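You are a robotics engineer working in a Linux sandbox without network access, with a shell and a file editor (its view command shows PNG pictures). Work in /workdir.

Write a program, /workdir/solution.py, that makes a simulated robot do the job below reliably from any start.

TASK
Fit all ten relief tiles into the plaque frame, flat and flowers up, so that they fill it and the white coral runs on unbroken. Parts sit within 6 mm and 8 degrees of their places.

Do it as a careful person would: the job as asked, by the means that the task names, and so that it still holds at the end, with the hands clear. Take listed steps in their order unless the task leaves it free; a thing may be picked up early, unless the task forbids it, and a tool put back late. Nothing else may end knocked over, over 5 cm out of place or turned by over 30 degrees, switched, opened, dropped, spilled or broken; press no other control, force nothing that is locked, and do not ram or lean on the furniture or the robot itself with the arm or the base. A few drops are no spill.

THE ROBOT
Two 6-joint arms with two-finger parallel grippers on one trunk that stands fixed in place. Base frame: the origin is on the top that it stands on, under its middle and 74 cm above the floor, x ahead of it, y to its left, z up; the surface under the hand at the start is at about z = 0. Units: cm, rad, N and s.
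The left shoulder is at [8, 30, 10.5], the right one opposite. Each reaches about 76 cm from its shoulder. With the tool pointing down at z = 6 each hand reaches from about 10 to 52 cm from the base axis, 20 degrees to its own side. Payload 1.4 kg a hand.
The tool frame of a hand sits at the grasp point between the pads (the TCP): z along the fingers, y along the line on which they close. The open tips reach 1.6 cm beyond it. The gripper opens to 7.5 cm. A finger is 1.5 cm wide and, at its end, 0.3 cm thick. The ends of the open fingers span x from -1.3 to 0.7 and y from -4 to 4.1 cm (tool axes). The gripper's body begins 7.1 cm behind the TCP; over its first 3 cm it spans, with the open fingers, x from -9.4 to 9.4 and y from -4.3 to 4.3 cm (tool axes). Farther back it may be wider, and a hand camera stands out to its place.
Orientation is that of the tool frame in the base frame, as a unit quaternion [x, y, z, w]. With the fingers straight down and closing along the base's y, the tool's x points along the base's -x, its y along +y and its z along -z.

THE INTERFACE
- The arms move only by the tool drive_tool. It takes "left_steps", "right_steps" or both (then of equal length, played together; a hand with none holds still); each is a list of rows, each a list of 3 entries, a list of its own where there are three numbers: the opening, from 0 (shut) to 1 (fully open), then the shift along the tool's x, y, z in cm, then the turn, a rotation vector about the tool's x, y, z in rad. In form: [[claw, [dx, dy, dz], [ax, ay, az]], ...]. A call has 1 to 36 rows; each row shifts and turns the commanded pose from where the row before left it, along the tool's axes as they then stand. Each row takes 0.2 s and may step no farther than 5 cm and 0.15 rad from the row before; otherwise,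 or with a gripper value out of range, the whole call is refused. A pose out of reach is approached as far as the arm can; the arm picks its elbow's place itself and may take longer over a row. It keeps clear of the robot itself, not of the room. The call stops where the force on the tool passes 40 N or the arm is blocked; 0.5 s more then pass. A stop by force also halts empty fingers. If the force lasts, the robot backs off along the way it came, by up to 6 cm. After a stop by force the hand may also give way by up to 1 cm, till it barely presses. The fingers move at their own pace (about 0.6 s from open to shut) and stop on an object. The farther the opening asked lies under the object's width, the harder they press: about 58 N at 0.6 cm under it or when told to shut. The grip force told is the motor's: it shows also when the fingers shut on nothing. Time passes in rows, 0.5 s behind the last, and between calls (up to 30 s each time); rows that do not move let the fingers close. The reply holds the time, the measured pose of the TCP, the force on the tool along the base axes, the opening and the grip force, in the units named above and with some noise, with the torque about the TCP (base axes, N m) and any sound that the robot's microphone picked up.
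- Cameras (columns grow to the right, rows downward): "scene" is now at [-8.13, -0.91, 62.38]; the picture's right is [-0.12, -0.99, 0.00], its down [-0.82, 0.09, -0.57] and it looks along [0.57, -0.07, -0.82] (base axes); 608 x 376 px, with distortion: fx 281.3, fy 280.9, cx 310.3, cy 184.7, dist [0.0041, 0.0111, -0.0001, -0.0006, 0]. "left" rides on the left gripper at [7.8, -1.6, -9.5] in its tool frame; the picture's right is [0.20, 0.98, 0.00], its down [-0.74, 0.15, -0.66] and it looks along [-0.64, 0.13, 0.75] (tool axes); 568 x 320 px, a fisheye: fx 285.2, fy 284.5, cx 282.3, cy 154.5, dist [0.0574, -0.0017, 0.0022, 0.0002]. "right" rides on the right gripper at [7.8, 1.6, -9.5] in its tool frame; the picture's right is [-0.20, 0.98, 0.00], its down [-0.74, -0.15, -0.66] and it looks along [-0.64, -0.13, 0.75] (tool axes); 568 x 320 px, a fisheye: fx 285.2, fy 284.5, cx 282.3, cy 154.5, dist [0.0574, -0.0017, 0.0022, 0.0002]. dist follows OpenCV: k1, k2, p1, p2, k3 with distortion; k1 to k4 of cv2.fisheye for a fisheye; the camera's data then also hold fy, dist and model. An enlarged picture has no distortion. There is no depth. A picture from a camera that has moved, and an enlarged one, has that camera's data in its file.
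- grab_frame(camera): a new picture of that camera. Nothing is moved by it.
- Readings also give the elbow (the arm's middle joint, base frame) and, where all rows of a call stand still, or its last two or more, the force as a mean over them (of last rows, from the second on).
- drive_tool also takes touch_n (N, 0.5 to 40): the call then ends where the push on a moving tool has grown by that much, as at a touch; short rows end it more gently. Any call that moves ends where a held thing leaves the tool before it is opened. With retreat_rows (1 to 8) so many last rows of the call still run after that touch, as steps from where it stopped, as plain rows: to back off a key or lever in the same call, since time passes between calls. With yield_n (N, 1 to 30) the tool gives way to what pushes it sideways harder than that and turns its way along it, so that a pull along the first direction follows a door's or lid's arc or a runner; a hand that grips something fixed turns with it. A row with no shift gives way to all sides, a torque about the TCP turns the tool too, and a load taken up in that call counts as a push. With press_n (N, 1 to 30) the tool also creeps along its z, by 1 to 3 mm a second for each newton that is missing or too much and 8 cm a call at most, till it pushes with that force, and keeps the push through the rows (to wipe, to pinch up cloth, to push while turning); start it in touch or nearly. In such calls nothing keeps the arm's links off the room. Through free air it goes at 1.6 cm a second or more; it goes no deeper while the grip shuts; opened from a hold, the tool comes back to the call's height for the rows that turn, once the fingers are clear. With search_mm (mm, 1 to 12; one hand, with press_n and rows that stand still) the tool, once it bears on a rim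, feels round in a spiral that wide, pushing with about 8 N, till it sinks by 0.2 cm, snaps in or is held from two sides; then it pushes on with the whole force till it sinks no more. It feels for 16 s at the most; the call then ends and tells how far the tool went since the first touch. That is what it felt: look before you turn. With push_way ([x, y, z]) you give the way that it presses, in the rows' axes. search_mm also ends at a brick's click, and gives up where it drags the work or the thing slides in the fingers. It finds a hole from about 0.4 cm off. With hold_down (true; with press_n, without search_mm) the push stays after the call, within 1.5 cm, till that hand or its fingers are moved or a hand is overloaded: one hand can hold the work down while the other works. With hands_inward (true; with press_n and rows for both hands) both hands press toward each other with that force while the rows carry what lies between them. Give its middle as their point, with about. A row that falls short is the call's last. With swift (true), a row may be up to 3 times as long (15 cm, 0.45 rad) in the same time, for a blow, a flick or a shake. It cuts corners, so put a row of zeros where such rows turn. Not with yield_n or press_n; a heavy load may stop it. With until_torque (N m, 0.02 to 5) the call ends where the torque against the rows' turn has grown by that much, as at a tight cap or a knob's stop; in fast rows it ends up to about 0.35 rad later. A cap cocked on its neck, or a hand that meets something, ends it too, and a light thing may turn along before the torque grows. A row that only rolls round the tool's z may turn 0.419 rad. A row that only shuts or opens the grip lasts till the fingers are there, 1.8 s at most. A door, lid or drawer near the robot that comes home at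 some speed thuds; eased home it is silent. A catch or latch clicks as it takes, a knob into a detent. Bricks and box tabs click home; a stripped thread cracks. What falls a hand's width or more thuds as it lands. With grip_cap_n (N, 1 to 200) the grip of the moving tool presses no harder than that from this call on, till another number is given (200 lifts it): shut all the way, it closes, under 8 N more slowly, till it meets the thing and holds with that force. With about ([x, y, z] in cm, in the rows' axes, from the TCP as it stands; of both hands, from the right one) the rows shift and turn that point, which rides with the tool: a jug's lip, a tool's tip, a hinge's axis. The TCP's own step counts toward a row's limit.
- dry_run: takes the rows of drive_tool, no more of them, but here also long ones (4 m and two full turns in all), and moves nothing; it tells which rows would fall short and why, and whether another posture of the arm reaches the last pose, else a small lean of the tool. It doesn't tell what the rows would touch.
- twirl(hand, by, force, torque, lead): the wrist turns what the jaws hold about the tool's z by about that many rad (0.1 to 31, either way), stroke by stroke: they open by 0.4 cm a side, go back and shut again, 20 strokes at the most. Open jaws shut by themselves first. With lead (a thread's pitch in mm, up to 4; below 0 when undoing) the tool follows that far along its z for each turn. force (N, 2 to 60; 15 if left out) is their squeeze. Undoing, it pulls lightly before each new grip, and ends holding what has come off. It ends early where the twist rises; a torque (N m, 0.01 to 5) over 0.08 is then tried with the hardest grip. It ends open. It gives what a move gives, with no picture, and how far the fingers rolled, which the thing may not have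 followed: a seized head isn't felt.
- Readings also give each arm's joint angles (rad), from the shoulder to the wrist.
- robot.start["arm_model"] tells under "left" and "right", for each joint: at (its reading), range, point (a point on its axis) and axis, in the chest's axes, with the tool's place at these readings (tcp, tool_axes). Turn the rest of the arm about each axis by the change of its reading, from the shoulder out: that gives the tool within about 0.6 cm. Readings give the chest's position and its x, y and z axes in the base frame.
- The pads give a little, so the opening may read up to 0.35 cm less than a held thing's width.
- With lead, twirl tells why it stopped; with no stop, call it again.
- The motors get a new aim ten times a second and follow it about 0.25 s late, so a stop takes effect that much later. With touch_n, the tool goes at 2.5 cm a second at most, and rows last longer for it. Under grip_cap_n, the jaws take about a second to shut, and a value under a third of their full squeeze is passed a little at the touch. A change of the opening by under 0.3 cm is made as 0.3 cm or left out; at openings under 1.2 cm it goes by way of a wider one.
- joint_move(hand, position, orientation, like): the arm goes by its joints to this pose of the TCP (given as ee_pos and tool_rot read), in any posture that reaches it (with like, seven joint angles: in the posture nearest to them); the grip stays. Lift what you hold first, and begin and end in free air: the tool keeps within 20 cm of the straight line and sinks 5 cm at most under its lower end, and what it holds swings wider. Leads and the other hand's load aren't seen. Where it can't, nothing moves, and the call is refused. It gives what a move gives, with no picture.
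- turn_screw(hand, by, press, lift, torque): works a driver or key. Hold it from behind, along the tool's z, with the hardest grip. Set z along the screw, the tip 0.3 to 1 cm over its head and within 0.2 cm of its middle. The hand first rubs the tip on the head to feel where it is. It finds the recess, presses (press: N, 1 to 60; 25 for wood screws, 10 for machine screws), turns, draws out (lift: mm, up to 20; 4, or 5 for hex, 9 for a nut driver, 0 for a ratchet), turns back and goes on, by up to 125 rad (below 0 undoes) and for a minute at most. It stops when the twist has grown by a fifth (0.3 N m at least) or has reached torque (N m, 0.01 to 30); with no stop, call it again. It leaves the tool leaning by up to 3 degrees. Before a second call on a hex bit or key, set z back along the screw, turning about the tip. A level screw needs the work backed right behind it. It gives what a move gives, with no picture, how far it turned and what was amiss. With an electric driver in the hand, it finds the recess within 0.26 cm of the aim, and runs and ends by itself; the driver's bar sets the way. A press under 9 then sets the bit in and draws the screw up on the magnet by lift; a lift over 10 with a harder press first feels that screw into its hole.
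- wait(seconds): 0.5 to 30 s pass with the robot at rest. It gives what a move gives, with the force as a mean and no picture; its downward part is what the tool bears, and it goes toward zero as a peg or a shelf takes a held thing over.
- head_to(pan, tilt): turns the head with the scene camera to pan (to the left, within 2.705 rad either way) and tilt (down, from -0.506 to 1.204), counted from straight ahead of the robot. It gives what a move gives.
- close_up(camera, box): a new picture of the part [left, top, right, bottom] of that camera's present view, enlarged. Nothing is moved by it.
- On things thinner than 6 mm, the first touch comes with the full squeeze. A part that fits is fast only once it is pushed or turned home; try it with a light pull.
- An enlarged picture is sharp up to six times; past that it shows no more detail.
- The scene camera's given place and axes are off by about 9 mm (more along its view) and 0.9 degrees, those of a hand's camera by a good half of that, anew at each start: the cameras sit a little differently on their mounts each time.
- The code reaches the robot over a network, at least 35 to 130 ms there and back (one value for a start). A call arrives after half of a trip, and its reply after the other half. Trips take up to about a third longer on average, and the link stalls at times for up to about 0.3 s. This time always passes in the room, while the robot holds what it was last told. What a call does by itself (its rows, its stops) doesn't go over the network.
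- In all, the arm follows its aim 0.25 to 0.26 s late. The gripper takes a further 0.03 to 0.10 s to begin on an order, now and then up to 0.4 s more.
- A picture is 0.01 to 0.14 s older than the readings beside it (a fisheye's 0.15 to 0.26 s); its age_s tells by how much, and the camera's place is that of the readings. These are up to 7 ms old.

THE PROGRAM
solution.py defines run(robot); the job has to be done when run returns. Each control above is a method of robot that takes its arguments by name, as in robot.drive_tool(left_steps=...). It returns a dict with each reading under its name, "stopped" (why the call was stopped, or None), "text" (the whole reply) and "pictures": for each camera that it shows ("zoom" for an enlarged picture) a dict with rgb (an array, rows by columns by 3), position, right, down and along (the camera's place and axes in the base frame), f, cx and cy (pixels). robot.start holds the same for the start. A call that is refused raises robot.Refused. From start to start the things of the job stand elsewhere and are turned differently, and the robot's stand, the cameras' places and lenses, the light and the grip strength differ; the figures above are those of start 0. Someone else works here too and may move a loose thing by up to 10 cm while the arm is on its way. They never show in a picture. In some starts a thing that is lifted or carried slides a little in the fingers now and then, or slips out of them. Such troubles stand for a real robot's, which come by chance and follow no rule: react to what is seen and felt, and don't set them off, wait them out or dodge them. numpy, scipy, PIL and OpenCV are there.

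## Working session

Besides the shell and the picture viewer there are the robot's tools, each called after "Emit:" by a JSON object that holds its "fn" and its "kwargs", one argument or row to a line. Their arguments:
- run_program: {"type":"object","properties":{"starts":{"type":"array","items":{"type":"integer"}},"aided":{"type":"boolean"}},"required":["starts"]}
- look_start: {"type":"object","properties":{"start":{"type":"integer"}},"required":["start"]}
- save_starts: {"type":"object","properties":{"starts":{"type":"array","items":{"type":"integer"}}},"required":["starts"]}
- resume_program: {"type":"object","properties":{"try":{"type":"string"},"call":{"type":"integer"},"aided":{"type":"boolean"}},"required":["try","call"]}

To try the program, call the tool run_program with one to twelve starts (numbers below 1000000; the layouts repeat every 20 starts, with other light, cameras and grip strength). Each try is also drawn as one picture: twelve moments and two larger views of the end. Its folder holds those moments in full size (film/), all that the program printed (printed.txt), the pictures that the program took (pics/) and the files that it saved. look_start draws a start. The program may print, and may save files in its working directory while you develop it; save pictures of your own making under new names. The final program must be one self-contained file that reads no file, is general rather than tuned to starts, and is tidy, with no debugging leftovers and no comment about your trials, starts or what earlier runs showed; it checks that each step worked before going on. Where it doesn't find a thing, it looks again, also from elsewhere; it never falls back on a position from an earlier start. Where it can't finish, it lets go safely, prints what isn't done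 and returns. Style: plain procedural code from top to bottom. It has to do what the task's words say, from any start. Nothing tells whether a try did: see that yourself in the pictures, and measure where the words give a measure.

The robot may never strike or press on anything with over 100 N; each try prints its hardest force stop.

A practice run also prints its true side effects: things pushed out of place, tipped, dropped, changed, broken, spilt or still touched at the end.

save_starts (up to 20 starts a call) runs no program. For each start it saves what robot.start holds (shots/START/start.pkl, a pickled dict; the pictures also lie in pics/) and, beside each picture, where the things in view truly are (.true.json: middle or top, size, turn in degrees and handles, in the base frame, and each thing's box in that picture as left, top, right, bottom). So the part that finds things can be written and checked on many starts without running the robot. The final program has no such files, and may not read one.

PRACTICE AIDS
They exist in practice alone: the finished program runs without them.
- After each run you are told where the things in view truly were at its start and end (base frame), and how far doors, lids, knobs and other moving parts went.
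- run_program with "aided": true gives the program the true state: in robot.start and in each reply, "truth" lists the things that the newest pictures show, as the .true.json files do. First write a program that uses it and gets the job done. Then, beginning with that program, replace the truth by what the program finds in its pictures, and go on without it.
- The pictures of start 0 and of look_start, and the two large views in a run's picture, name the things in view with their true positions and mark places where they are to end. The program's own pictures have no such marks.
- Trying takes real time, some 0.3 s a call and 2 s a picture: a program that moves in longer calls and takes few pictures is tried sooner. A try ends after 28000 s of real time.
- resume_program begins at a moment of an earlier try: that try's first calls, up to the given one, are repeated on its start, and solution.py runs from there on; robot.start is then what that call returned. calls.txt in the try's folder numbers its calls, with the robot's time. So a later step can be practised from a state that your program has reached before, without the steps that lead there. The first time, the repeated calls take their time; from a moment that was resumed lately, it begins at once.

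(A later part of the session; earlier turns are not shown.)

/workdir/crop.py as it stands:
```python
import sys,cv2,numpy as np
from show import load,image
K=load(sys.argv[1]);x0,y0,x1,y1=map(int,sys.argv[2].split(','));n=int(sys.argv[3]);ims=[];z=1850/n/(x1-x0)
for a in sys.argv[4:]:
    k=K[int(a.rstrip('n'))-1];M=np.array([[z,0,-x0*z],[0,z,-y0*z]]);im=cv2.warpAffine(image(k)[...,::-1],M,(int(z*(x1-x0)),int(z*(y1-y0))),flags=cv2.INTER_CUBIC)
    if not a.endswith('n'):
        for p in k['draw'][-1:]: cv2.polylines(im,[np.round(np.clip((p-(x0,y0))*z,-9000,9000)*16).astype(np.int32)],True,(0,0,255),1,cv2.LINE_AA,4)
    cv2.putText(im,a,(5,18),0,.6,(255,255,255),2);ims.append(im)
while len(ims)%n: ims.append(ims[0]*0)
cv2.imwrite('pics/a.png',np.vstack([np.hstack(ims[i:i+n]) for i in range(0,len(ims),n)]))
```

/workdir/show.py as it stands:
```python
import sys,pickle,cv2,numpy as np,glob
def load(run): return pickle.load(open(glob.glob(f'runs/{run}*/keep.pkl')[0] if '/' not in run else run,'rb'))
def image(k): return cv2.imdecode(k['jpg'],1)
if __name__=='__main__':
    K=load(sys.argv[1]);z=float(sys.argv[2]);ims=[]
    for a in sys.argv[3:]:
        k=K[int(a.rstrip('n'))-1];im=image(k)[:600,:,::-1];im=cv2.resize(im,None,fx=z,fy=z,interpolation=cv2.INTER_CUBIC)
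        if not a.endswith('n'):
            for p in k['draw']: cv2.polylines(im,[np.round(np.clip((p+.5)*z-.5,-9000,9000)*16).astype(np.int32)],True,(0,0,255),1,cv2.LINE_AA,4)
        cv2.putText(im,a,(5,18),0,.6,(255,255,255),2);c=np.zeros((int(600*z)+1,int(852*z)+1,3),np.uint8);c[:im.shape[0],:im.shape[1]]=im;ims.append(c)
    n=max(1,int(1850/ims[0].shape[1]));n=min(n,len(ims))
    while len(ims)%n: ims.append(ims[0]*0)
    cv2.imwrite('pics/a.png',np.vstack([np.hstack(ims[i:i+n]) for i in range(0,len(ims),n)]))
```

Emit:
{"fn": "resume_program", "kwargs": {
  "try": "010_start3",
  "call": 581
}}

```text
start 3: the program ran to its end; ended at 1098 s after 119 calls; force stops 0; side effects: none; picture: runs/014_start3/film.png
truly, at the start (base frame, cm): plaque frame middle [35.0, 6.0, 1.2], turned -90.0 degrees; relief tile middle [23.3, 43.9, 2.4], turned -6.0 degrees; relief tile middle [23.8, 29.1, 2.2], turned -114.0 degrees; relief tile middle [37.0, 35.0, 2.4], turned -65.0 degrees; relief tile middle [36.1, 53.2, 1.2], turned 101.0 degrees; relief tile middle [54.0, 28.6, 2.1], turned -178.0 degrees; relief tile middle [20.6, -17.9, 2.2], turned 44.0 degrees; relief tile middle [18.8, -36.0, 2.4], turned -96.0 degrees; relief tile middle [32.8, -27.3, 2.4], turned -128.0 degrees; relief tile middle [51.4, -20.5, 2.0], turned 112.0 degrees; relief tile middle [49.2, -39.3, 1.8], turned -15.0 degrees; second tile board middle [34.3, -25.2, 0.5], turned -86.0 degrees; tile board middle [36.0, 36.0, 0.5], turned -90.0 degrees
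truly, at the end (base frame, cm): plaque frame middle [35.0, 6.0, 1.2], turned -90.0 degrees; relief tile middle [30.2, 1.7, 2.6], turned -90.0 degrees; relief tile middle [39.5, 15.2, 2.4], turned -90.0 degrees; relief tile middle [33.6, 6.6, 2.6], turned -90.0 degrees; relief tile middle [32.6, 2.2, 4.2], turned -158.0 degrees; relief tile middle [38.6, 10.5, 2.6], turned -90.0 degrees; relief tile middle [29.5, 9.8, 2.4], turned -90.0 degrees; relief tile middle [39.0, -3.7, 2.6], turned -90.0 degrees; relief tile middle [31.4, 14.5, 2.6], turned -90.0 degrees; relief tile middle [40.6, 5.3, 2.6], turned -90.0 degrees; relief tile middle [38.7, 1.1, 2.4], turned -90.0 degrees; second tile board middle [34.3, -25.2, 0.5], turned -86.0 degrees; tile board middle [36.0, 36.0, 0.5], turned -90.0 degrees
```

```bash
cd /workdir; grep -v -E "plaque|steer|choose|  lie|home|pickout" runs/014_start3/log.txt | cut -c1-125 | head -80
```

```text
 763.0 c5 DROP 0 [  28.05   11.24    3.      0.   -127.39] [ -6.56  -6.55   1.56   2.22 -38.59]
 768.9 c8   sight 3 p2 share 0.55/64 [  31.13   10.17    1.99   28.24 -128.75] in tips [-3.98  0.27  9.02] F [-1.3, 0.8, -0.5
 784.1 c11   sight 3 p3 share 0.57/64 [  30.1    10.27    4.     25.26 -123.3 ] in tips [2.88 0.62 4.9 ] F [1.8, -0.7, 0.5] 3
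 784.1 c11   judge left 3 p3 share 0.59/65 NO
 799.0 c14   sight 3 p4 share 0.73/2 [  29.8    10.58    3.96   25.04 -123.29] in tips [ 1.12 -0.22  2.95] F [-2.3, -0.1, -0.
 800.4 c17   sight 3 p5 share 0.73/2 [  29.76   10.57    3.94   24.99 -123.36] in tips [ 0.81 -0.03  2.99] F [1.0, -1.0, 0.1]
 803.3 c21   sight 3 p6 share 0.70/64 [  29.78   10.61    3.95   24.97 -123.28] in tips [-0.6   0.01  0.34] F [-1.9, 1.9, -0.
 823.1 c25   held 3 p7 share 0.84/1 moved [ 0.22  0.02 -0.15 -0.42  0.09  0.08] gap 2.7 25.4 F [0.2, 0.4, -1.6]
 823.1 c25 RECOVERED 0
 826.6 c27 DROP 1 [  35.      0.99    3.      0.   -148.96] [  3.98   0.65   0.8    1.38 -59.75]
 847.8 c33   sight 3 p8 share 0.70/64 [  33.61    2.02    3.99   23.8  -153.54] in tips [ 0.67 -1.44  6.69] F [0.0, -0.2, 0.0
 847.8 c33   judge right 3 p8 share 0.70/65 NO
 863.3 c36   sight 3 p9 share 0.88/2 [  33.88    2.09    3.85   24.33 -152.85] in tips [-1.32  0.15  3.45] F [3.0, 2.1, 0.9] 
 865.2 c39   sight 3 p10 share 0.79/2 [  34.12    1.84    3.84   24.46 -152.99] in tips [-1.4  -0.03  0.33] F [-0.9, -0.6, 1.
 866.5 c42   sight 3 p11 share 0.82/2 [  34.12    1.81    3.89   24.47 -153.03] in tips [-1.02  0.05  0.24] F [2.0, 3.1, -0.3
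 868.9 c46   sight 3 p12 share 0.82/2 [  34.06    1.88    3.91   24.54 -152.98] in tips [-0.83  0.13  0.28] F [-1.0, -1.5, -2
 875.0 c50   held 3 p13 share 0.80/1 moved [-0.06 -0.06 -0.    0.49 -0.68  0.51] gap 2.7 24.8 F [0.0, -0.1, -2.7]
 875.0 c50 RECOVERED 0
 877.8 c52 DROP 2 [  29.57    2.12    3.      0.   -156.52] [  4.28  -4.95   1.01   2.63 -67.06]
 883.9 c55   sight 3 p14 share 0.54/64 [  32.83    2.54    1.85   26.14 -159.1 ] in tips [-0.49 -2.62  9.31] F [-2.3, -3.6, -
 898.2 c58   sight 3 p15 share 0.59/64 [  32.12    2.15    3.76   29.07 -157.66] in tips [ 2.1  -0.16  5.94] F [-4.5, -4.6, -
 898.2 c58 TROUBLE the tile lies otherwise than it seemed
 931.9 c64   sight 3 p16 share 0.75/64 [  31.76    0.6     4.05   29.12 -159.05] in tips [-0.35  2.19  7.69] F [-3.1, 1.7, -1
 931.9 c64   judge left 3 p16 share 0.75/65 NO
 946.8 c67   sight 3 p17 share 0.69/64 [  31.69    0.94    4.11   28.96 -158.44] in tips [-0.45  0.18  2.77] F [-4.5, 2.2, -0
 960.6 c70   sight 3 p18 share 0.67/64 [  31.75    1.02    4.17   28.94 -158.39] in tips [-0.91 -0.    2.74] F [0.3, -0.5, -0
 975.7 c74   sight 3 p19 share 0.62/64 [  31.61    0.9     4.39   32.57 -160.02] in tips [-0.45 -0.27  0.32] F [1.2, -1.8, 0.
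 990.6 c77 TROUBLE the tile is not where it was seen
1015.8 c87   identify p23 [36.46 -2.16] 0.55 3 [ 41.06  -2.73   0.27  19.09 105.35]
1015.8 c88   identify p24 [28.07  3.07] 0.43 3 [29.78  3.85  1.46 27.5   8.61]
1015.8 c89   identify p25 [28.39 16.  ] 0.39 3 [31.14 17.86  0.27 25.34 62.11]
1015.8 c93   identify p27 [47.01  3.29] 0.37 3 [44.92 -1.72  1.32 18.65 -0.26]
1015.8 c94   identify p28 [33.5 -0.3] 0.43 3 [ 32.69   1.64   2.37  20.21 -84.11]
1015.8 c94 survey [3] [0, 1, 2, 4, 5, 6, 7, 8, 9] [array([28.07,  3.07,  1.3 ]), array([28.39, 16.  ,  1.3 ]), array([47.01, 
1038.2 c98 TROUBLE the tile is not where it was seen
1061.2 c107   identify p32 [36.46 -2.34] 0.58 3 [ 41.44  -2.76  -0.23  20.11 105.83]
1061.2 c108   identify p33 [28.04  3.42] 0.43 3 [29.84  3.84  1.33 27.45  8.54]
1061.2 c109   identify p34 [28.4  16.25] 0.39 3 [  30.09   16.46    0.92   13.46 -176.88]
1061.2 c113   identify p36 [46.82  3.35] 0.37 3 [44.94 -1.72  1.29 18.81 -0.41]
1061.2 c114   identify p37 [33.44 -0.31] 0.43 3 [30.95  3.04  2.47 30.49  8.33]
1061.2 c114 survey [3] [0, 1, 2, 4, 5, 6, 7, 8, 9] [array([28.04,  3.42,  1.3 ]), array([28.4 , 16.25,  1.3 ]), array([46.82,
1084.1 c118 TROUBLE the tile is not where it was seen
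1098.2 c119 GAVE UP
```

```bash
cd /workdir && awk '$1>940 && $1<995' runs/014_start3/log.txt | grep -E "steer|pickout|STOP" | cut -c1-170; python3 crop.py 014 250,220,620,540 3 14 17 18 19 20 20n
```

```text
 946.8 c65     steer 1 err [-0.05  0.14  0.07 -0.32  0.17  0.15] trail [ 0.02  0.4  -0.19 -0.09  0.5  -0.05]
 946.8 c67   pickout p17 [31.76  0.6   4.04] 0.69 [  31.69    0.94    4.11   28.96 -158.44]
 960.6 c68     steer 1 err [ 0.06  0.03  0.22  0.04 -0.19  0.16] trail [ 0.08  0.43  0.03 -0.05  0.31  0.12]
 960.6 c70   pickout p18 [31.69  0.94  4.11] 0.64 [  31.75    1.02    4.17   28.94 -158.39]
 975.7 c72     steer 2 err [-0.13  0.08 -0.03  0.32  0.36 -0.2 ] trail [ 0.09  0.22 -0.21  0.3   0.21  0.15]
 975.7 c74   pickout p19 [31.75  1.02  4.17] 0.60 [  31.61    0.9     4.39   32.57 -160.02]
 990.6 c75     steer 1 err [ 0.06  0.06  0.09 -0.72 -0.02 -0.3 ] trail [ 0.15  0.28 -0.12 -0.41  0.2  -0.17]
 990.6 c77   pickout p20 [31.61  0.9   4.39] 0.00 [  31.64    1.07    4.54   30.51 -158.48]
```

View /workdir/pics/a.png

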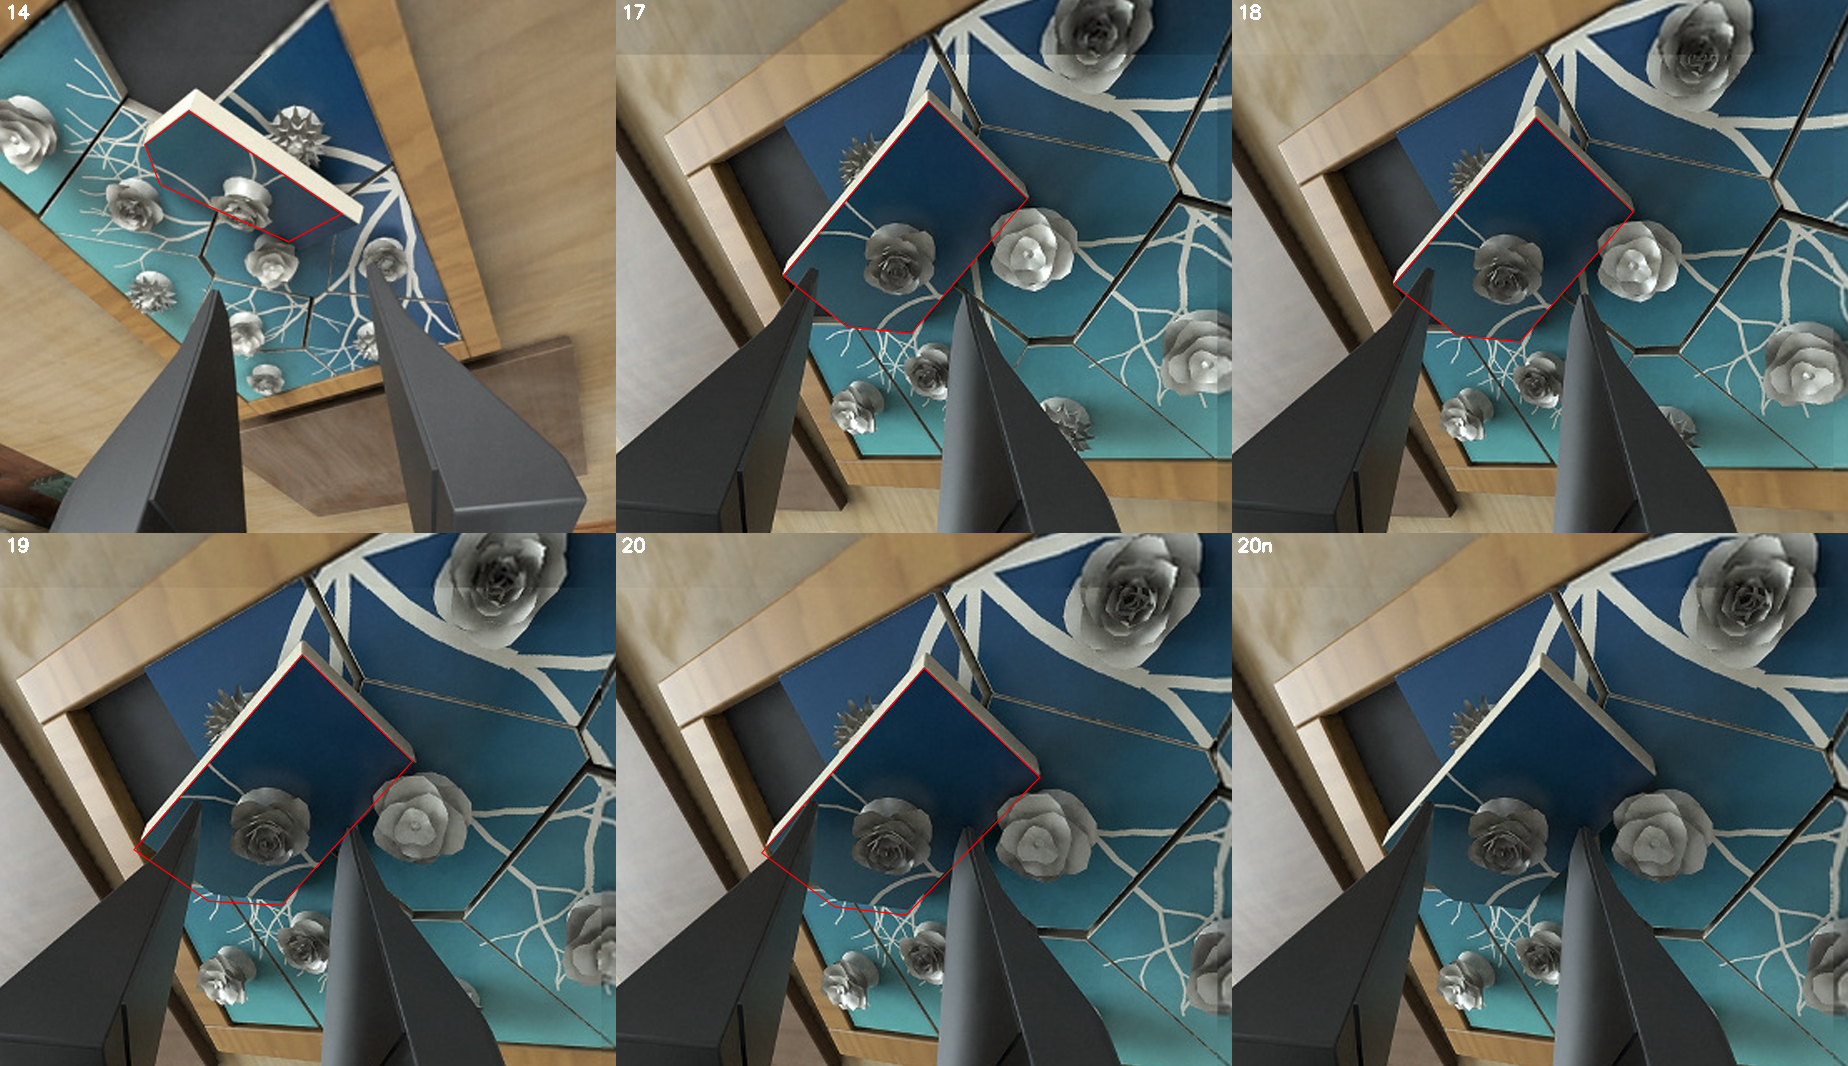

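```bash
cd /workdir && ls && wc -l src/* && cat build.sh && cut -c1-220 src/a_parts.py | head -80
```

```text
an.py
ba.py
ba2.py
ba3.py
body.py
build.sh
crop.py
dbg.py
ed.py
exp.py
fing.py
fr.py
kin.py
lag.py
lib0.py
log.txt
main.py
mkexp.py
o1.txt
o2.txt
off.py
order.py
outl.py
pics
pl.py
po.py
proto.py
rect.py
rp.py
rp2.py
runs
sh1.py
shape0.pkl
shape1.pkl
shots
show.py
solution.py
sq.py
src
src_v1
src_v2
start0
t.py
t1.py
t2.py
t3.py
t4.py
t5.py
t6.py
v0.py
vis0.py
x_drop.py
  199 src/a_parts.py
  417 src/b_vision.py
  201 src/c_arm.py
   63 src/d_plan.py
  365 src/e_task.py
   76 src/z_debug.py
 1321 total
#!/bin/sh
cd /workdir
cat src/a_parts.py src/b_vision.py src/c_arm.py src/d_plan.py src/e_task.py > main.py
if [ "$1" = final ]; then cp main.py solution.py; else cat main.py src/z_debug.py > solution.py; fi
python3 -c "import main"
"""Fits ten relief tiles into the plaque frame, carrying each by its flower.

The scene camera finds the frame and the tiles. A hand camera guides the grasp and then,
seeing the held tile, the frame and the seated tiles together, guides the tile into its place.
Units are cm, rad and N; a pose is a 4 x 4 matrix in the base frame.
"""
from contextlib import suppress
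from operator import itemgetter

import cv2
import numpy as np
from numpy.linalg import inv, norm
from scipy.optimize import linprog
from scipy.spatial.transform import Rotation


class Trouble(Exception):
    """A step did not work out."""


first, second = itemgetter(0), itemgetter(1)


# ---------------------------------------------------------------- geometry

def pose(turn=(0, 0, 0), at=(0, 0, 0)):
    matrix = np.eye(4)
    matrix[:3, :3] = Rotation.from_rotvec(turn).as_matrix()
    matrix[:3, 3] = at
    return matrix


def up(height):
    return pose(at=(0, 0, height))


def planar(offset):
    return pose((0, 0, offset[2]), (offset[0], offset[1], 0))


def apply(matrix, points):
    return np.asarray(points) @ matrix[:3, :3].T + matrix[:3, 3]


def difference(start, end):
    """The shift and the rotation vector that lead from one pose to another."""
    turn = Rotation.from_matrix(end[:3, :3] @ start[:3, :3].T).as_rotvec()
    return np.r_[end[:3, 3] - start[:3, 3], turn]


def distance(start, end, lever):
    """How far apart two poses are, with the turn counted at the end of a lever."""
    return norm(difference(start, end) * (1, 1, 1, lever, lever, lever))


def nudge(matrix, change):
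    moved = pose(change[3:]) @ matrix
    moved[:3, 3] = matrix[:3, 3] + change[:3]
    return moved


def heading(matrix):
    return np.arctan2(matrix[1, 0], matrix[0, 0])


def flat(corners, height=0.0):
    return np.c_[corners, np.full(len(corners), height)]


def rectangle(half):
    return np.array([(-1, -1), (1, -1), (1, 1), (-1, 1)]) * half


def trace(corners, step, channel):
    """Edge points along a polygon: each a place, the direction of its side and the channel that shows it."""
    points = []
    for a, b in zip(corners, np.roll(corners, -1, 0)):
        length = norm(b - a)
        for s in np.linspace(0.15, length - 0.15, max(int(length / step), 3)):
            points.append(np.r_[a + (b - a) * s / length, (b - a) / length, channel])
```

```bash
cd /workdir && cat src/b_vision.py
```

```text
# ---------------------------------------------------------------- reading pictures

def make_view(picture):
    """A picture with its camera's pose, its colour channels and a mask of what is hidden."""
    camera = np.eye(4)
    camera[:3, :3] = Rotation.from_matrix(np.c_[picture["right"], picture["down"], picture["along"]]).as_matrix()
    camera[:3, 3] = picture["position"]
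    red, green, blue = cv2.GaussianBlur(picture["rgb"].astype(np.float32), (0, 0), 0.6).transpose(2, 0, 1)
    warm = np.maximum(red - blue, 0)
    return {"pose": camera, "f": picture["f"], "centre": np.array([picture["cx"], picture["cy"]]),
            "channels": np.dstack([(green + blue) / 2 - red, (255 - red) / 2, warm, 200 * warm / (red + blue + 20)]),
            "hidden": np.zeros(red.shape, np.uint8)}


def with_inset(wide, close):
    """A wide picture enlarged by half, with a close picture from the same camera set into it."""
    side, f = int(1.5 * len(wide["rgb"])), 1.5 * wide["f"]
    rgb = np.zeros((side, side, 3), np.uint8)
    for picture in (wide, close):
        scale = f / picture["f"]
        warp = np.c_[scale * np.eye(2), side / 2 - scale * np.array([picture["cx"], picture["cy"]])]
        cv2.warpAffine(picture["rgb"], warp, (side, side), rgb, cv2.INTER_CUBIC, cv2.BORDER_TRANSPARENT)
    return dict(wide, rgb=rgb, f=f, cx=side / 2, cy=side / 2)


def project(view, points):
    local = apply(inv(view["pose"]), points)
    return view["centre"] + view["f"] * local[..., :2] / np.maximum(local[..., 2:], 0.5)


def sample(view, pixels):
    """The channels at some rows of pixels, and which of those pixels are not hidden."""
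    x, y = np.moveaxis(pixels.astype(np.float32), -1, 0)
    hidden = cv2.remap(view["hidden"], x, y, cv2.INTER_NEAREST, borderValue=1)
    return cv2.remap(view["channels"], x, y, cv2.INTER_LINEAR, borderMode=cv2.BORDER_REPLICATE), hidden == 0


def grid(xs, ys, height=0.0):
    x, y = np.meshgrid(xs, ys)
    return np.stack([x, y, np.full(x.shape, height)], -1)


def covered(view, bodies):
    """The view with the outlines of some convex bodies marked as hidden."""
    hidden = view["hidden"].copy()
    for points in bodies:
        corners = np.clip(project(view, points), -9000, 9000).astype(np.int32)
        cv2.fillConvexPoly(hidden, cv2.convexHull(corners), 1)
    return dict(view, hidden=hidden)


def slab(tile, where):
    """The corners of a tile's body, with a small margin."""
    face = SHAPES[tile] * 1.04
    return apply(where, np.r_[face, face - (0, 0, THICKNESS)])


def seated_slabs(frame):
    return [slab(tile, frame @ in_frame(tile, offset)) for tile, offset in seated.items()]


def stencil(corners, turn, half, density=5):
    """A polygon, turned and drawn at so many pixels to the centimetre."""
    image = np.zeros((2 * half + 1,) * 2, np.float32)
    pixels = apply(planar((0, 0, turn)), flat(corners[:, :2]))[:, :2] * density + half
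    return cv2.fillPoly(image, [np.round(pixels * 16).astype(np.int32)], 1, shift=4)


def in_sight(view, where, edges):
    """Those of a body's edge points that the view shows."""
    return edges[sample(view, project(view, apply(where, edges[None, :, :3])))[1][0]] if len(edges) else edges


def find_edges(view, where, edges, reach):
    """Near each edge point: the pixel at which its channel falls off outward, the normal, and if there is one."""
    pixels = project(view, apply(where, edges[:, :3]))
    along = project(view, apply(where, edges[:, :3] + 0.01 * edges[:, 3:6])) - pixels
    normals = np.c_[-along[:, 1], along[:, 0]] / (norm(along, axis=1)[:, None] + 1e-9)
    steps = np.arange(-reach - 1.5, reach + 1.6, 0.5)
    channels, shown = sample(view, pixels[:, None] + steps[None, :, None] * normals[:, None])
    each = np.arange(len(edges))
    profile = np.where(shown, channels[each, :, edges[:, 6].astype(int)], np.nan)
    fall = np.nan_to_num(profile[:, :-4] - profile[:, 4:]) * (profile[:, :-4] > 12)
    peak = (fall[:, 1:-1] >= fall[:, :-2]) & (fall[:, 1:-1] > fall[:, 2:]) & (fall[:, 1:-1] > 12)
    best = (np.minimum(fall[:, 1:-1], 35) * peak * (1 - 0.5 * abs(steps[3:-3]) / reach)).argmax(1)
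    before, top, after = (fall[each, best + i] for i in range(3))
    offset = steps[best + 3] + 0.25 * np.clip((before - after) / (before - 2 * top + after - 1e-6), -1, 1)
    return pixels + offset[:, None] * normals, normals, peak[each, best]


def fit_edges(view, start, parts, spread, reaches):
    """Moves a body, and tiles that lie on it, till their edges match the picture.

    A part is (edge points, place on the body or None). Returns the body's pose, the parts'
    places, and for each part how well each of its points matches, from 0 to 1.
    """
    body, moves = start, np.zeros((len(parts), 3))
    places = np.array([np.zeros(3) if place is None else place for _, place in parts])
    stiffness = np.diag(1 / np.square(np.r_[spread, [0.04, 0.04, 0.01] * len(parts)]))
    scales = [view["f"] / np.median(apply(inv(view["pose"]) @ start @ planar(place), edges[:, :3])[:, 2].clip(8))
              for (edges, _), place in zip(parts, places)]
    for reach in reaches:
        spans = np.clip(reach * np.array(scales), 2, 90)
        found = [find_edges(view, body @ planar(place), edges, span)
                 for (edges, _), place, span in zip(parts, places + moves, spans)]
        for tightness in (3, 4, 5, 6):
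            widths = np.maximum(spans / tightness, 0.55)
            system, matches = stiffness.copy(), []
            pull = stiffness @ np.r_[difference(start, body), moves.ravel()]
            for i, ((edges, place), (pixels, normals, seen)) in enumerate(zip(parts, found)):
                where = body @ planar(places[i] + moves[i])
                points = apply(where, edges[:, :3])
                local = apply(inv(view["pose"]), points)
                depth = np.maximum(local[:, 2], 0.5)
                miss = np.sum((project(view, points) - pixels) * normals, 1)
                slope = np.c_[normals, -np.sum(normals * local[:, :2], 1) / depth] @ view["pose"][:3, :3].T
                slope *= view["f"] / depth[:, None]
                rows = np.zeros((len(points), len(pull)))
                rows[:, :6] = np.c_[slope, np.cross(points - body[:3, 3], slope)]
                if place is not None:
                    spin = np.cross(points - where[:3, 3], slope) @ body[:3, 2]
                    rows[:, 6 + 3 * i:9 + 3 * i] = np.c_[slope @ body[:3, :2], spin]
                # The coral's branches lie too close together to be told apart from far off.
                usable = seen & ((edges[:, 6] != DIM) | (reach < 0.35))
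                weights = usable / np.square(2 * widths[i] * (1 + np.square(miss / widths[i])))
                system += rows.T @ (rows * weights[:, None])
                pull += rows.T @ (weights * miss)
                matches.append(seen * np.exp(-np.square(miss / np.maximum(0.05 * view["f"] / depth, 1))))
            step = -np.linalg.solve(system, pull)
            body, moves = nudge(body, step[:6]), moves + step[6:].reshape(-1, 3)
    return body, places + moves, matches


def signs(channel):
    """Plus and minus one, with thin lines closed over."""
    return cv2.morphologyEx(np.where(channel > 0, 1, -1).astype(np.float32), cv2.MORPH_CLOSE, np.ones((3, 3)))[..., None]


def edge_field(channels):
    """Per pixel, the colour edge's doubled direction as a vector, and its strength from 0 to 1."""
    dy, dx = np.gradient(channels[..., [BLUE, DIM]], axis=(0, 1))
    field = np.stack([dx * dx - dy * dy, 2 * dx * dy, dx * dx + dy * dy], -1).sum(2)
    return cv2.GaussianBlur(field / (field[..., 2:] + 12), (0, 0), 0.7)


def best_matches(view, feature, planes, span, patterns, count):
    """Slides patterns over a feature of the picture laid flat on some planes; returns (name, pose) of the best."""
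    half = len(patterns[0][2]) // 2
    steps = np.arange(-int(5 * span) - half, int(5 * span) + half + 1) / 5
    scored = []
    for plane in planes:
        channels, shown = sample(view, project(view, apply(plane, grid(steps, steps))))
        image = feature(channels) * shown[..., None]
        for name, turn, pattern in patterns:
            _, score, _, (column, row) = cv2.minMaxLoc(cv2.matchTemplate(image, pattern, cv2.TM_CCORR))
            where = plane @ planar((steps[column + half], steps[row + half], turn))
            scored.append((score / abs(pattern).sum(), name, where))
    best = []
    for _, name, where in sorted(scored, key=first, reverse=True):
        if len(best) < count and all(same != name or distance(other, where, 6) > 2 for same, other in best):
            best.append((name, where))
    return best


# ---------------------------------------------------------------- seeing tiles

def tile_edges(tile):
    return np.r_[EDGES[tile], coral[tile]] if tile in coral else EDGES[tile]


def fit_tile(view, tile, guess, spread=(2, 2, 1, 0.15, 0.15, 0.5), reaches=(0.9, 0.6, 0.4, 0.25, 0.15, 0.1)):
    """A tile's pose near a guess, and the share of its edges that match there."""
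    edges = in_sight(covered(view, [apply(guess, FLOWER)]), guess, tile_edges(tile))
    if len(edges) < 0.3 * len(tile_edges(tile)):
        return guess, 0.0
    where, _, matches = fit_edges(view, guess, [(edges, None)], spread, reaches)
    return where, matches[0].sum() / max(len(edges), 0.5 * len(tile_edges(tile)))


def learn_coral(view, tile, where):
    """Adds the borders of the coral to a tile's edges, if this view shows more of them than any before."""
    steps = np.arange(-140, 141) / 20
    points = grid(steps, steps)
    channels, shown = sample(covered(view, [apply(where, FLOWER)]), project(view, apply(where, points)))
    face = cv2.erode(stencil(SHAPES[tile], 0, 140, 20) * shown, np.ones((9, 9))) > 0
    dim = cv2.GaussianBlur(channels[..., DIM], (0, 0), 1)
    borders = np.nonzero(face & (cv2.Canny(dim.astype(np.uint8), 30, 40, L2gradient=True) > 0))
    rise_y, rise_x = (slope[borders] for slope in np.gradient(dim))
    ways = flat(np.c_[rise_y, -rise_x] / np.hypot(rise_x, rise_y)[:, None])
    edges = np.c_[points[borders], ways, np.full(len(ways), DIM)]
    edges = edges[np.random.default_rng(0).permutation(len(edges))[::4]]
    if len(edges) > len(coral.get(tile, ())):
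        coral[tile] = edges


def lies_plausibly(where):
    return -1.5 < where[2, 3] < 8 and where[2, 2] > 0.65


def identify(view, tiles, plane, span, others=()):
    """The tile that fits best within span of a plane's origin: (share matched, tile, pose)."""
    patterns = []
    for tile in tiles:
        for turn in np.radians(np.arange(0, 360, 8)):
            face = stencil(SHAPES[tile], turn, 35)
            patterns.append((tile, turn, cv2.circle(2 * face - cv2.dilate(face, np.ones((7, 7))), (35, 35), 7, 0, -1)))
    best = (0.0, None, None)
    for lean in ((0, 0, 0), (0.3, 0, 0), (-0.3, 0, 0), (0, 0.3, 0), (0, -0.3, 0)):
        for tile, guess in best_matches(covered(view, others), lambda channels: signs(channels[..., BLUE] - 16),
                                        [plane @ pose(lean)], span, patterns, 8):
            where, share = fit_tile(view, tile, guess, (3, 3, 1.5, 0.2, 0.2, 1))
            where, share = fit_tile(view, tile, where, reaches=(0.3, 0.15, 0.1))
            if share > best[0] and lies_plausibly(where):
                best = (share, tile, where)
        if best[0] > 0.75:
            break
    return best


def edge_pattern(tile, turn):
    """What edge_field gives for a tile: its outline and coral, a busy flower, and a plain face between them."""
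    edges = tile_edges(tile)
    column, row = np.round(5 * apply(planar((0, 0, turn)), edges[:, :3])[:, :2] + 35).astype(int).T
    doubled = 2 * (np.arctan2(edges[:, 4], edges[:, 3]) + turn)
    pattern = np.zeros((71, 71, 3), np.float32)
    np.add.at(pattern, (row, column), flat(-np.c_[np.cos(doubled), np.sin(doubled)]) / len(edges))
    plain = cv2.circle(stencil(SHAPES[tile], turn, 35), (35, 35), 11, 0, -1)
    plain[row, column] = 0
    plain = cv2.erode(plain, np.ones((3, 3)))
    pattern[..., 2] = cv2.circle(-0.5 * plain / max(plain.sum(), 50), (35, 35), 5, 0.003, -1)
    return pattern


def likeness(view, tile, where):
    """How well the view fits a tile at that pose, with a flower in its middle that is neither blue nor wood."""
    steps = np.arange(-35, 36) / 5
    channels, shown = sample(view, project(view, apply(where, grid(steps, steps))))
    flower = (shown & (channels[..., BLUE] < 10) & (channels[..., WARM] < 30))[31:40, 31:40].mean()
    return flower * np.sum(edge_field(channels) * shown[..., None] * edge_pattern(tile, 0))


def pick_out(view, tile, guess, span, depths):
    """Finds a tile whose coral is known, also where it lies aslant on others: (share matched, pose)."""
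    patterns = [(tile, turn, edge_pattern(tile, turn)) for turn in np.radians(np.arange(0, 360, 8))]
    sight = guess[:3, 3] - view["pose"][:3, 3]
    leans = [lean for lean in 0.18 * grid(range(-3, 4), range(-3, 4)).reshape(-1, 3) if norm(lean) < 0.58]
    planes = [pose(lean, guess[:3, 3] + depth * sight / norm(sight)) for lean in leans for depth in depths]
    fits = []
    for _, where in [(tile, guess)] + best_matches(view, edge_field, planes, span, patterns, 30):
        where, _ = fit_tile(view, tile, where, (1, 1, 1, 0.15, 0.15, 0.2), (0.4, 0.3, 0.2, 0.15))
        where, share = fit_tile(view, tile, where, reaches=(0.2, 0.15, 0.1))
        fits.append((share * likeness(view, tile, where) * lies_plausibly(where), share, where))
    score, share, where = max(fits, key=first)
    return share * (score > 0.24), where


# ---------------------------------------------------------------- seeing the frame

def plaque_parts(view, frame, offsets):
    """The edges of the rim and of the seated tiles that the view should show."""
    tiles = {tile: frame @ in_frame(tile, offset) for tile, offset in offsets.items()}
    view = covered(view, [apply(where, FLOWER) for where in tiles.values()])
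    eye = apply(inv(frame), view["pose"][:3, 3])
    inner, outer, floor = (np.cross(eye - edges[:, :3], edges[:, 3:6])[:, 2] > 0
                           for edges in (INNER_EDGE, OUTER_EDGE, FLOOR_EDGE))
    # A bare wall that faces the camera shows wood down to the floor; elsewhere the wood ends at its top.
    inner &= np.isin(TILE_AT_WALL, list(offsets), invert=True)
    rim = np.r_[in_sight(view, frame, np.r_[INNER_EDGE[~inner], OUTER_EDGE[~outer]]),
                in_sight(covered(view, seated_slabs(frame)), frame, FLOOR_EDGE[floor])]
    parts = {RIM: (rim, None)}
    for tile, where in tiles.items():
        parts[tile] = (in_sight(view, where, tile_edges(tile)), HOMES[tile] + offsets[tile])
    return {name: part for name, part in parts.items() if len(part[0]) > 15}


def fit_plaque(view, frame, offsets, rough=False):
    """The share of the edges that match, the frame's pose, and each seated tile's (offset, share, points in view)."""
    for reaches in ((5, 4, 3), (2.5, 1.8, 1.2), (0.9, 0.7), (0.55, 0.4), (0.25, 0.15, 0.1))[0 if rough else 3:]:
        parts = plaque_parts(view, frame, offsets)
        if RIM not in parts:
            return 0.0, frame, {}
        inner = (abs(parts[RIM][0][:, :2]) < OPENING + 1).all(1)
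        if reaches[0] > 1 and inner.any():
            parts = {RIM: (np.c_[parts[RIM][0][inner, :6], np.full(inner.sum(), WOOD)], None)}
        frame, places, matches = fit_edges(view, frame, list(parts.values()), (1.5, 1.5, 1, 0.06, 0.06, 0.06), reaches)
    tiles = {name: (place - HOMES[name], match.mean(), len(match))
             for name, place, match in zip(parts, places, matches) if name != RIM}
    every = np.concatenate(matches)
    return (matches[0][inner].sum() + every.sum()) / max(inner.sum() + len(every), 200), frame, tiles


def refit_nudged(view, frame, tiles):
    """Fits the frame again after looking round their places for the seated tiles that match badly."""
    offsets = dict(seated)
    for tile, (edges, _) in plaque_parts(view, frame, seated).items():
        if tile in tiles and tiles[tile][1] < 0.6 and len(edges) > 60:
            fits = [fit_edges(view, frame, [(edges, HOMES[tile] + shift)], [0.001] * 6, (0.25, 0.15, 0.1))
                    for shift in grid((-0.3, 0, 0.3), (-0.3, 0, 0.3)).reshape(-1, 3)]
            _, (place,), (match,) = max(fits, key=lambda fit: fit[2][0].mean())
            if match.mean() > tiles[tile][1] + 0.08:
                offsets[tile] = place - HOMES[tile]
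    return fit_plaque(view, frame, offsets)


def frame_guesses(view, middle, span):
    """Likely poses of the frame: a band of wood round a rectangle that is not of wood."""
    patterns = []
    for turn in np.radians(np.arange(-180, 0, 5)):
        outer, inner, core = (stencil(rectangle(OPENING + margin), turn, 90) for margin in (1.6, 0, -3))
        patterns.append((None, turn, (outer - inner) - 2 * (inner - core)))
    matches = best_matches(view, lambda channels: signs(channels[..., WARM] - 30), [pose(at=middle)], span, patterns, 3)
    return [where for _, where in matches]


def follow_plaque(view, camera, guess=None):
    """Finds the frame and the seated tiles, starting at a guess or where the frame was last seen.

    Returns the view with the flowers hidden of those tiles that it shows well.
    """
    last = plaque.get(camera, plaque["scene"]) if guess is None else guess
    best = fit_plaque(view, last, seated)
    if best[0] < 0.65:
        seeds = [last] + frame_guesses(view, last[:3, 3], 14)
        random = np.random.default_rng(0)
        seeds += [nudge(seed, random.normal(0, (1, 1, 0.8, 0.04, 0.04, 0.03))) for seed in seeds[:2] * 10]
        for i, seed in enumerate(seeds):
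            best = max(best, fit_plaque(view, seed, seated, True), key=first)
            if best[0] > 0.65 - 0.008 * i:
                break
    for _ in range(2):
        if any(match < 0.6 for _, match, _ in best[2].values()):
            best = max(best, refit_nudged(view, *best[1:]), key=first)
    share, where, tiles = best
    if share < 0.45 or where[2, 2] < 0.97:
        raise Trouble("the frame is not where it was expected")
    plaque[camera] = where
    for tile, (offset, match, points) in tiles.items():
        if match > 0.5 and points > 0.4 * len(tile_edges(tile)):
            seated[tile] = offset
    return covered(view, [apply(where @ in_frame(tile, offset), FLOWER * (0.8, 0.8, 1))
                          for tile, (offset, match, _) in tiles.items() if match > 0.6])


def lie_in_frame(camera, tile, where):
    """A tile's offset from its place, and the heights of its corners above the seated faces."""
    local = inv(plaque[camera]) @ where
    return np.r_[local[:2, 3], heading(local)] - HOMES[tile], apply(local, SHAPES[tile])[:, 2]


def lies_home(view, camera, tile, guess):
    """Tells whether the view shows the tile flat in its place, and the pose at which it shows it."""
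    where, share = fit_tile(view, tile, guess, (0.5, 0.5, 0.5, 0.1, 0.1, 0.1), (0.3, 0.2, 0.15, 0.1))
    if share < 0.4:
        return False, guess
    # The distance to a tile is only known to about a hundredth.
    sight = where[:3, 3] - view["pose"][:3, 3]
    farther = np.clip(lie_in_frame(camera, tile, where)[1].mean() / -sight[2], -0.012, 0.012)
    offset, heights = lie_in_frame(camera, tile, pose(at=farther * sight) @ where)
    level = np.ptp(heights) < 0.5 and abs(heights.mean()) < 0.3
    return level and norm(offset[:2]) < 0.55 and abs(offset[2]) < 0.1, where


def judge(view, hand, tile, guess):
    """Notes a tile as seated if a hand's view shows it flat in its place, and as loose if not."""
    home, loose[tile] = lies_home(view, hand, tile, guess)
    if home:
        seated.setdefault(tile, lie_in_frame(hand, tile, loose.pop(tile))[0])
    else:
        seated.pop(tile, None)


def even_ground(view):
    """Points of the work surface and how far each is from any edge, thing or change of colour."""
    points = grid(np.arange(2, 60, 0.5), np.arange(-55, 55, 0.5), 0.5)
    channels, shown = sample(view, project(view, points))
    shade = np.log(cv2.GaussianBlur(265 - 2 * channels[..., DIM], (0, 0), 0.8))
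    even = shown & (cv2.morphologyEx(shade, cv2.MORPH_GRADIENT, np.ones((3, 3))) < 0.12) & (channels[..., WARM] > 18)
    even &= (abs(apply(inv(plaque["scene"]), points)[..., :2]) > OPENING + RIM_WIDTH).any(-1)
    return points, 0.5 * cv2.distanceTransform(np.pad(even, 1).astype(np.uint8), cv2.DIST_L2, 5)[1:-1, 1:-1]


# ---------------------------------------------------------------- seeing the hand

FINGERTIP = np.array([0.5, 0, 1.7])


def hand_bodies(hand, gap):
    """The two fingers and the gripper's body as convex bodies in the tool frame."""
    finger = np.array([(0.15, -0.1, 0.15), (0.15, 0.45, 0.15), (-1.2, -0.1, 0.15), (-1.2, 0.5, 0.15),
                       (0.7, -0.15, -7), (0.7, 2.3, -7), (-6.5, -0.15, -7), (-6.5, 3.9, -7)]) + (0, gap / 2, 0)
    body = np.array([(x, y, z) for x in (0, -9.9) for y in (-4.6, 4.6) for z in (-7.5, -12)])
    return [points + fingertip[hand] for points in (finger, finger * (1, -1, 1), body)]


def measure_fingertips(view, gap):
    """The point between the dark fingertips from a view in the tool frame, or None if they do not stand out."""
    system, sides = [], []
    for y in (-gap / 2 - 0.15, gap / 2 + 0.15):
        curtain = grid(np.arange(-1.6, 1.6, 0.01) + y, np.arange(-1, 4, 0.01))[..., [2, 0, 1]]
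        dim = sample(view, project(view, curtain))[0][..., DIM]
        dark = dim > 0.6 * np.percentile(dim[:30], 90) + 0.4 * np.median(dim)
        _, labels = cv2.connectedComponents(dark.astype(np.uint8))
        if not labels[0].any():
            return None
        finger = labels == np.bincount(labels[0][labels[0] > 0]).argmax()
        end = np.nonzero(finger.any(1))[0].max()
        across = np.nonzero(finger[max(end - 10, 0)])[0]
        if len(across) > 45 or end > 490:
            return None
        way = curtain[end, int(across.mean())] - view["pose"][:3, 3]
        off_ray = np.eye(3) - np.outer(way, way) / (way @ way)
        system.append(off_ray)
        sides.append(off_ray @ (view["pose"][:3, 3] - (0, y, 0)))
    point, residue = np.linalg.lstsq(np.vstack(system), np.concatenate(sides), rcond=None)[:2]
    return point if residue[0] < 0.012 and norm(point - FINGERTIP) < 2.5 else None
```

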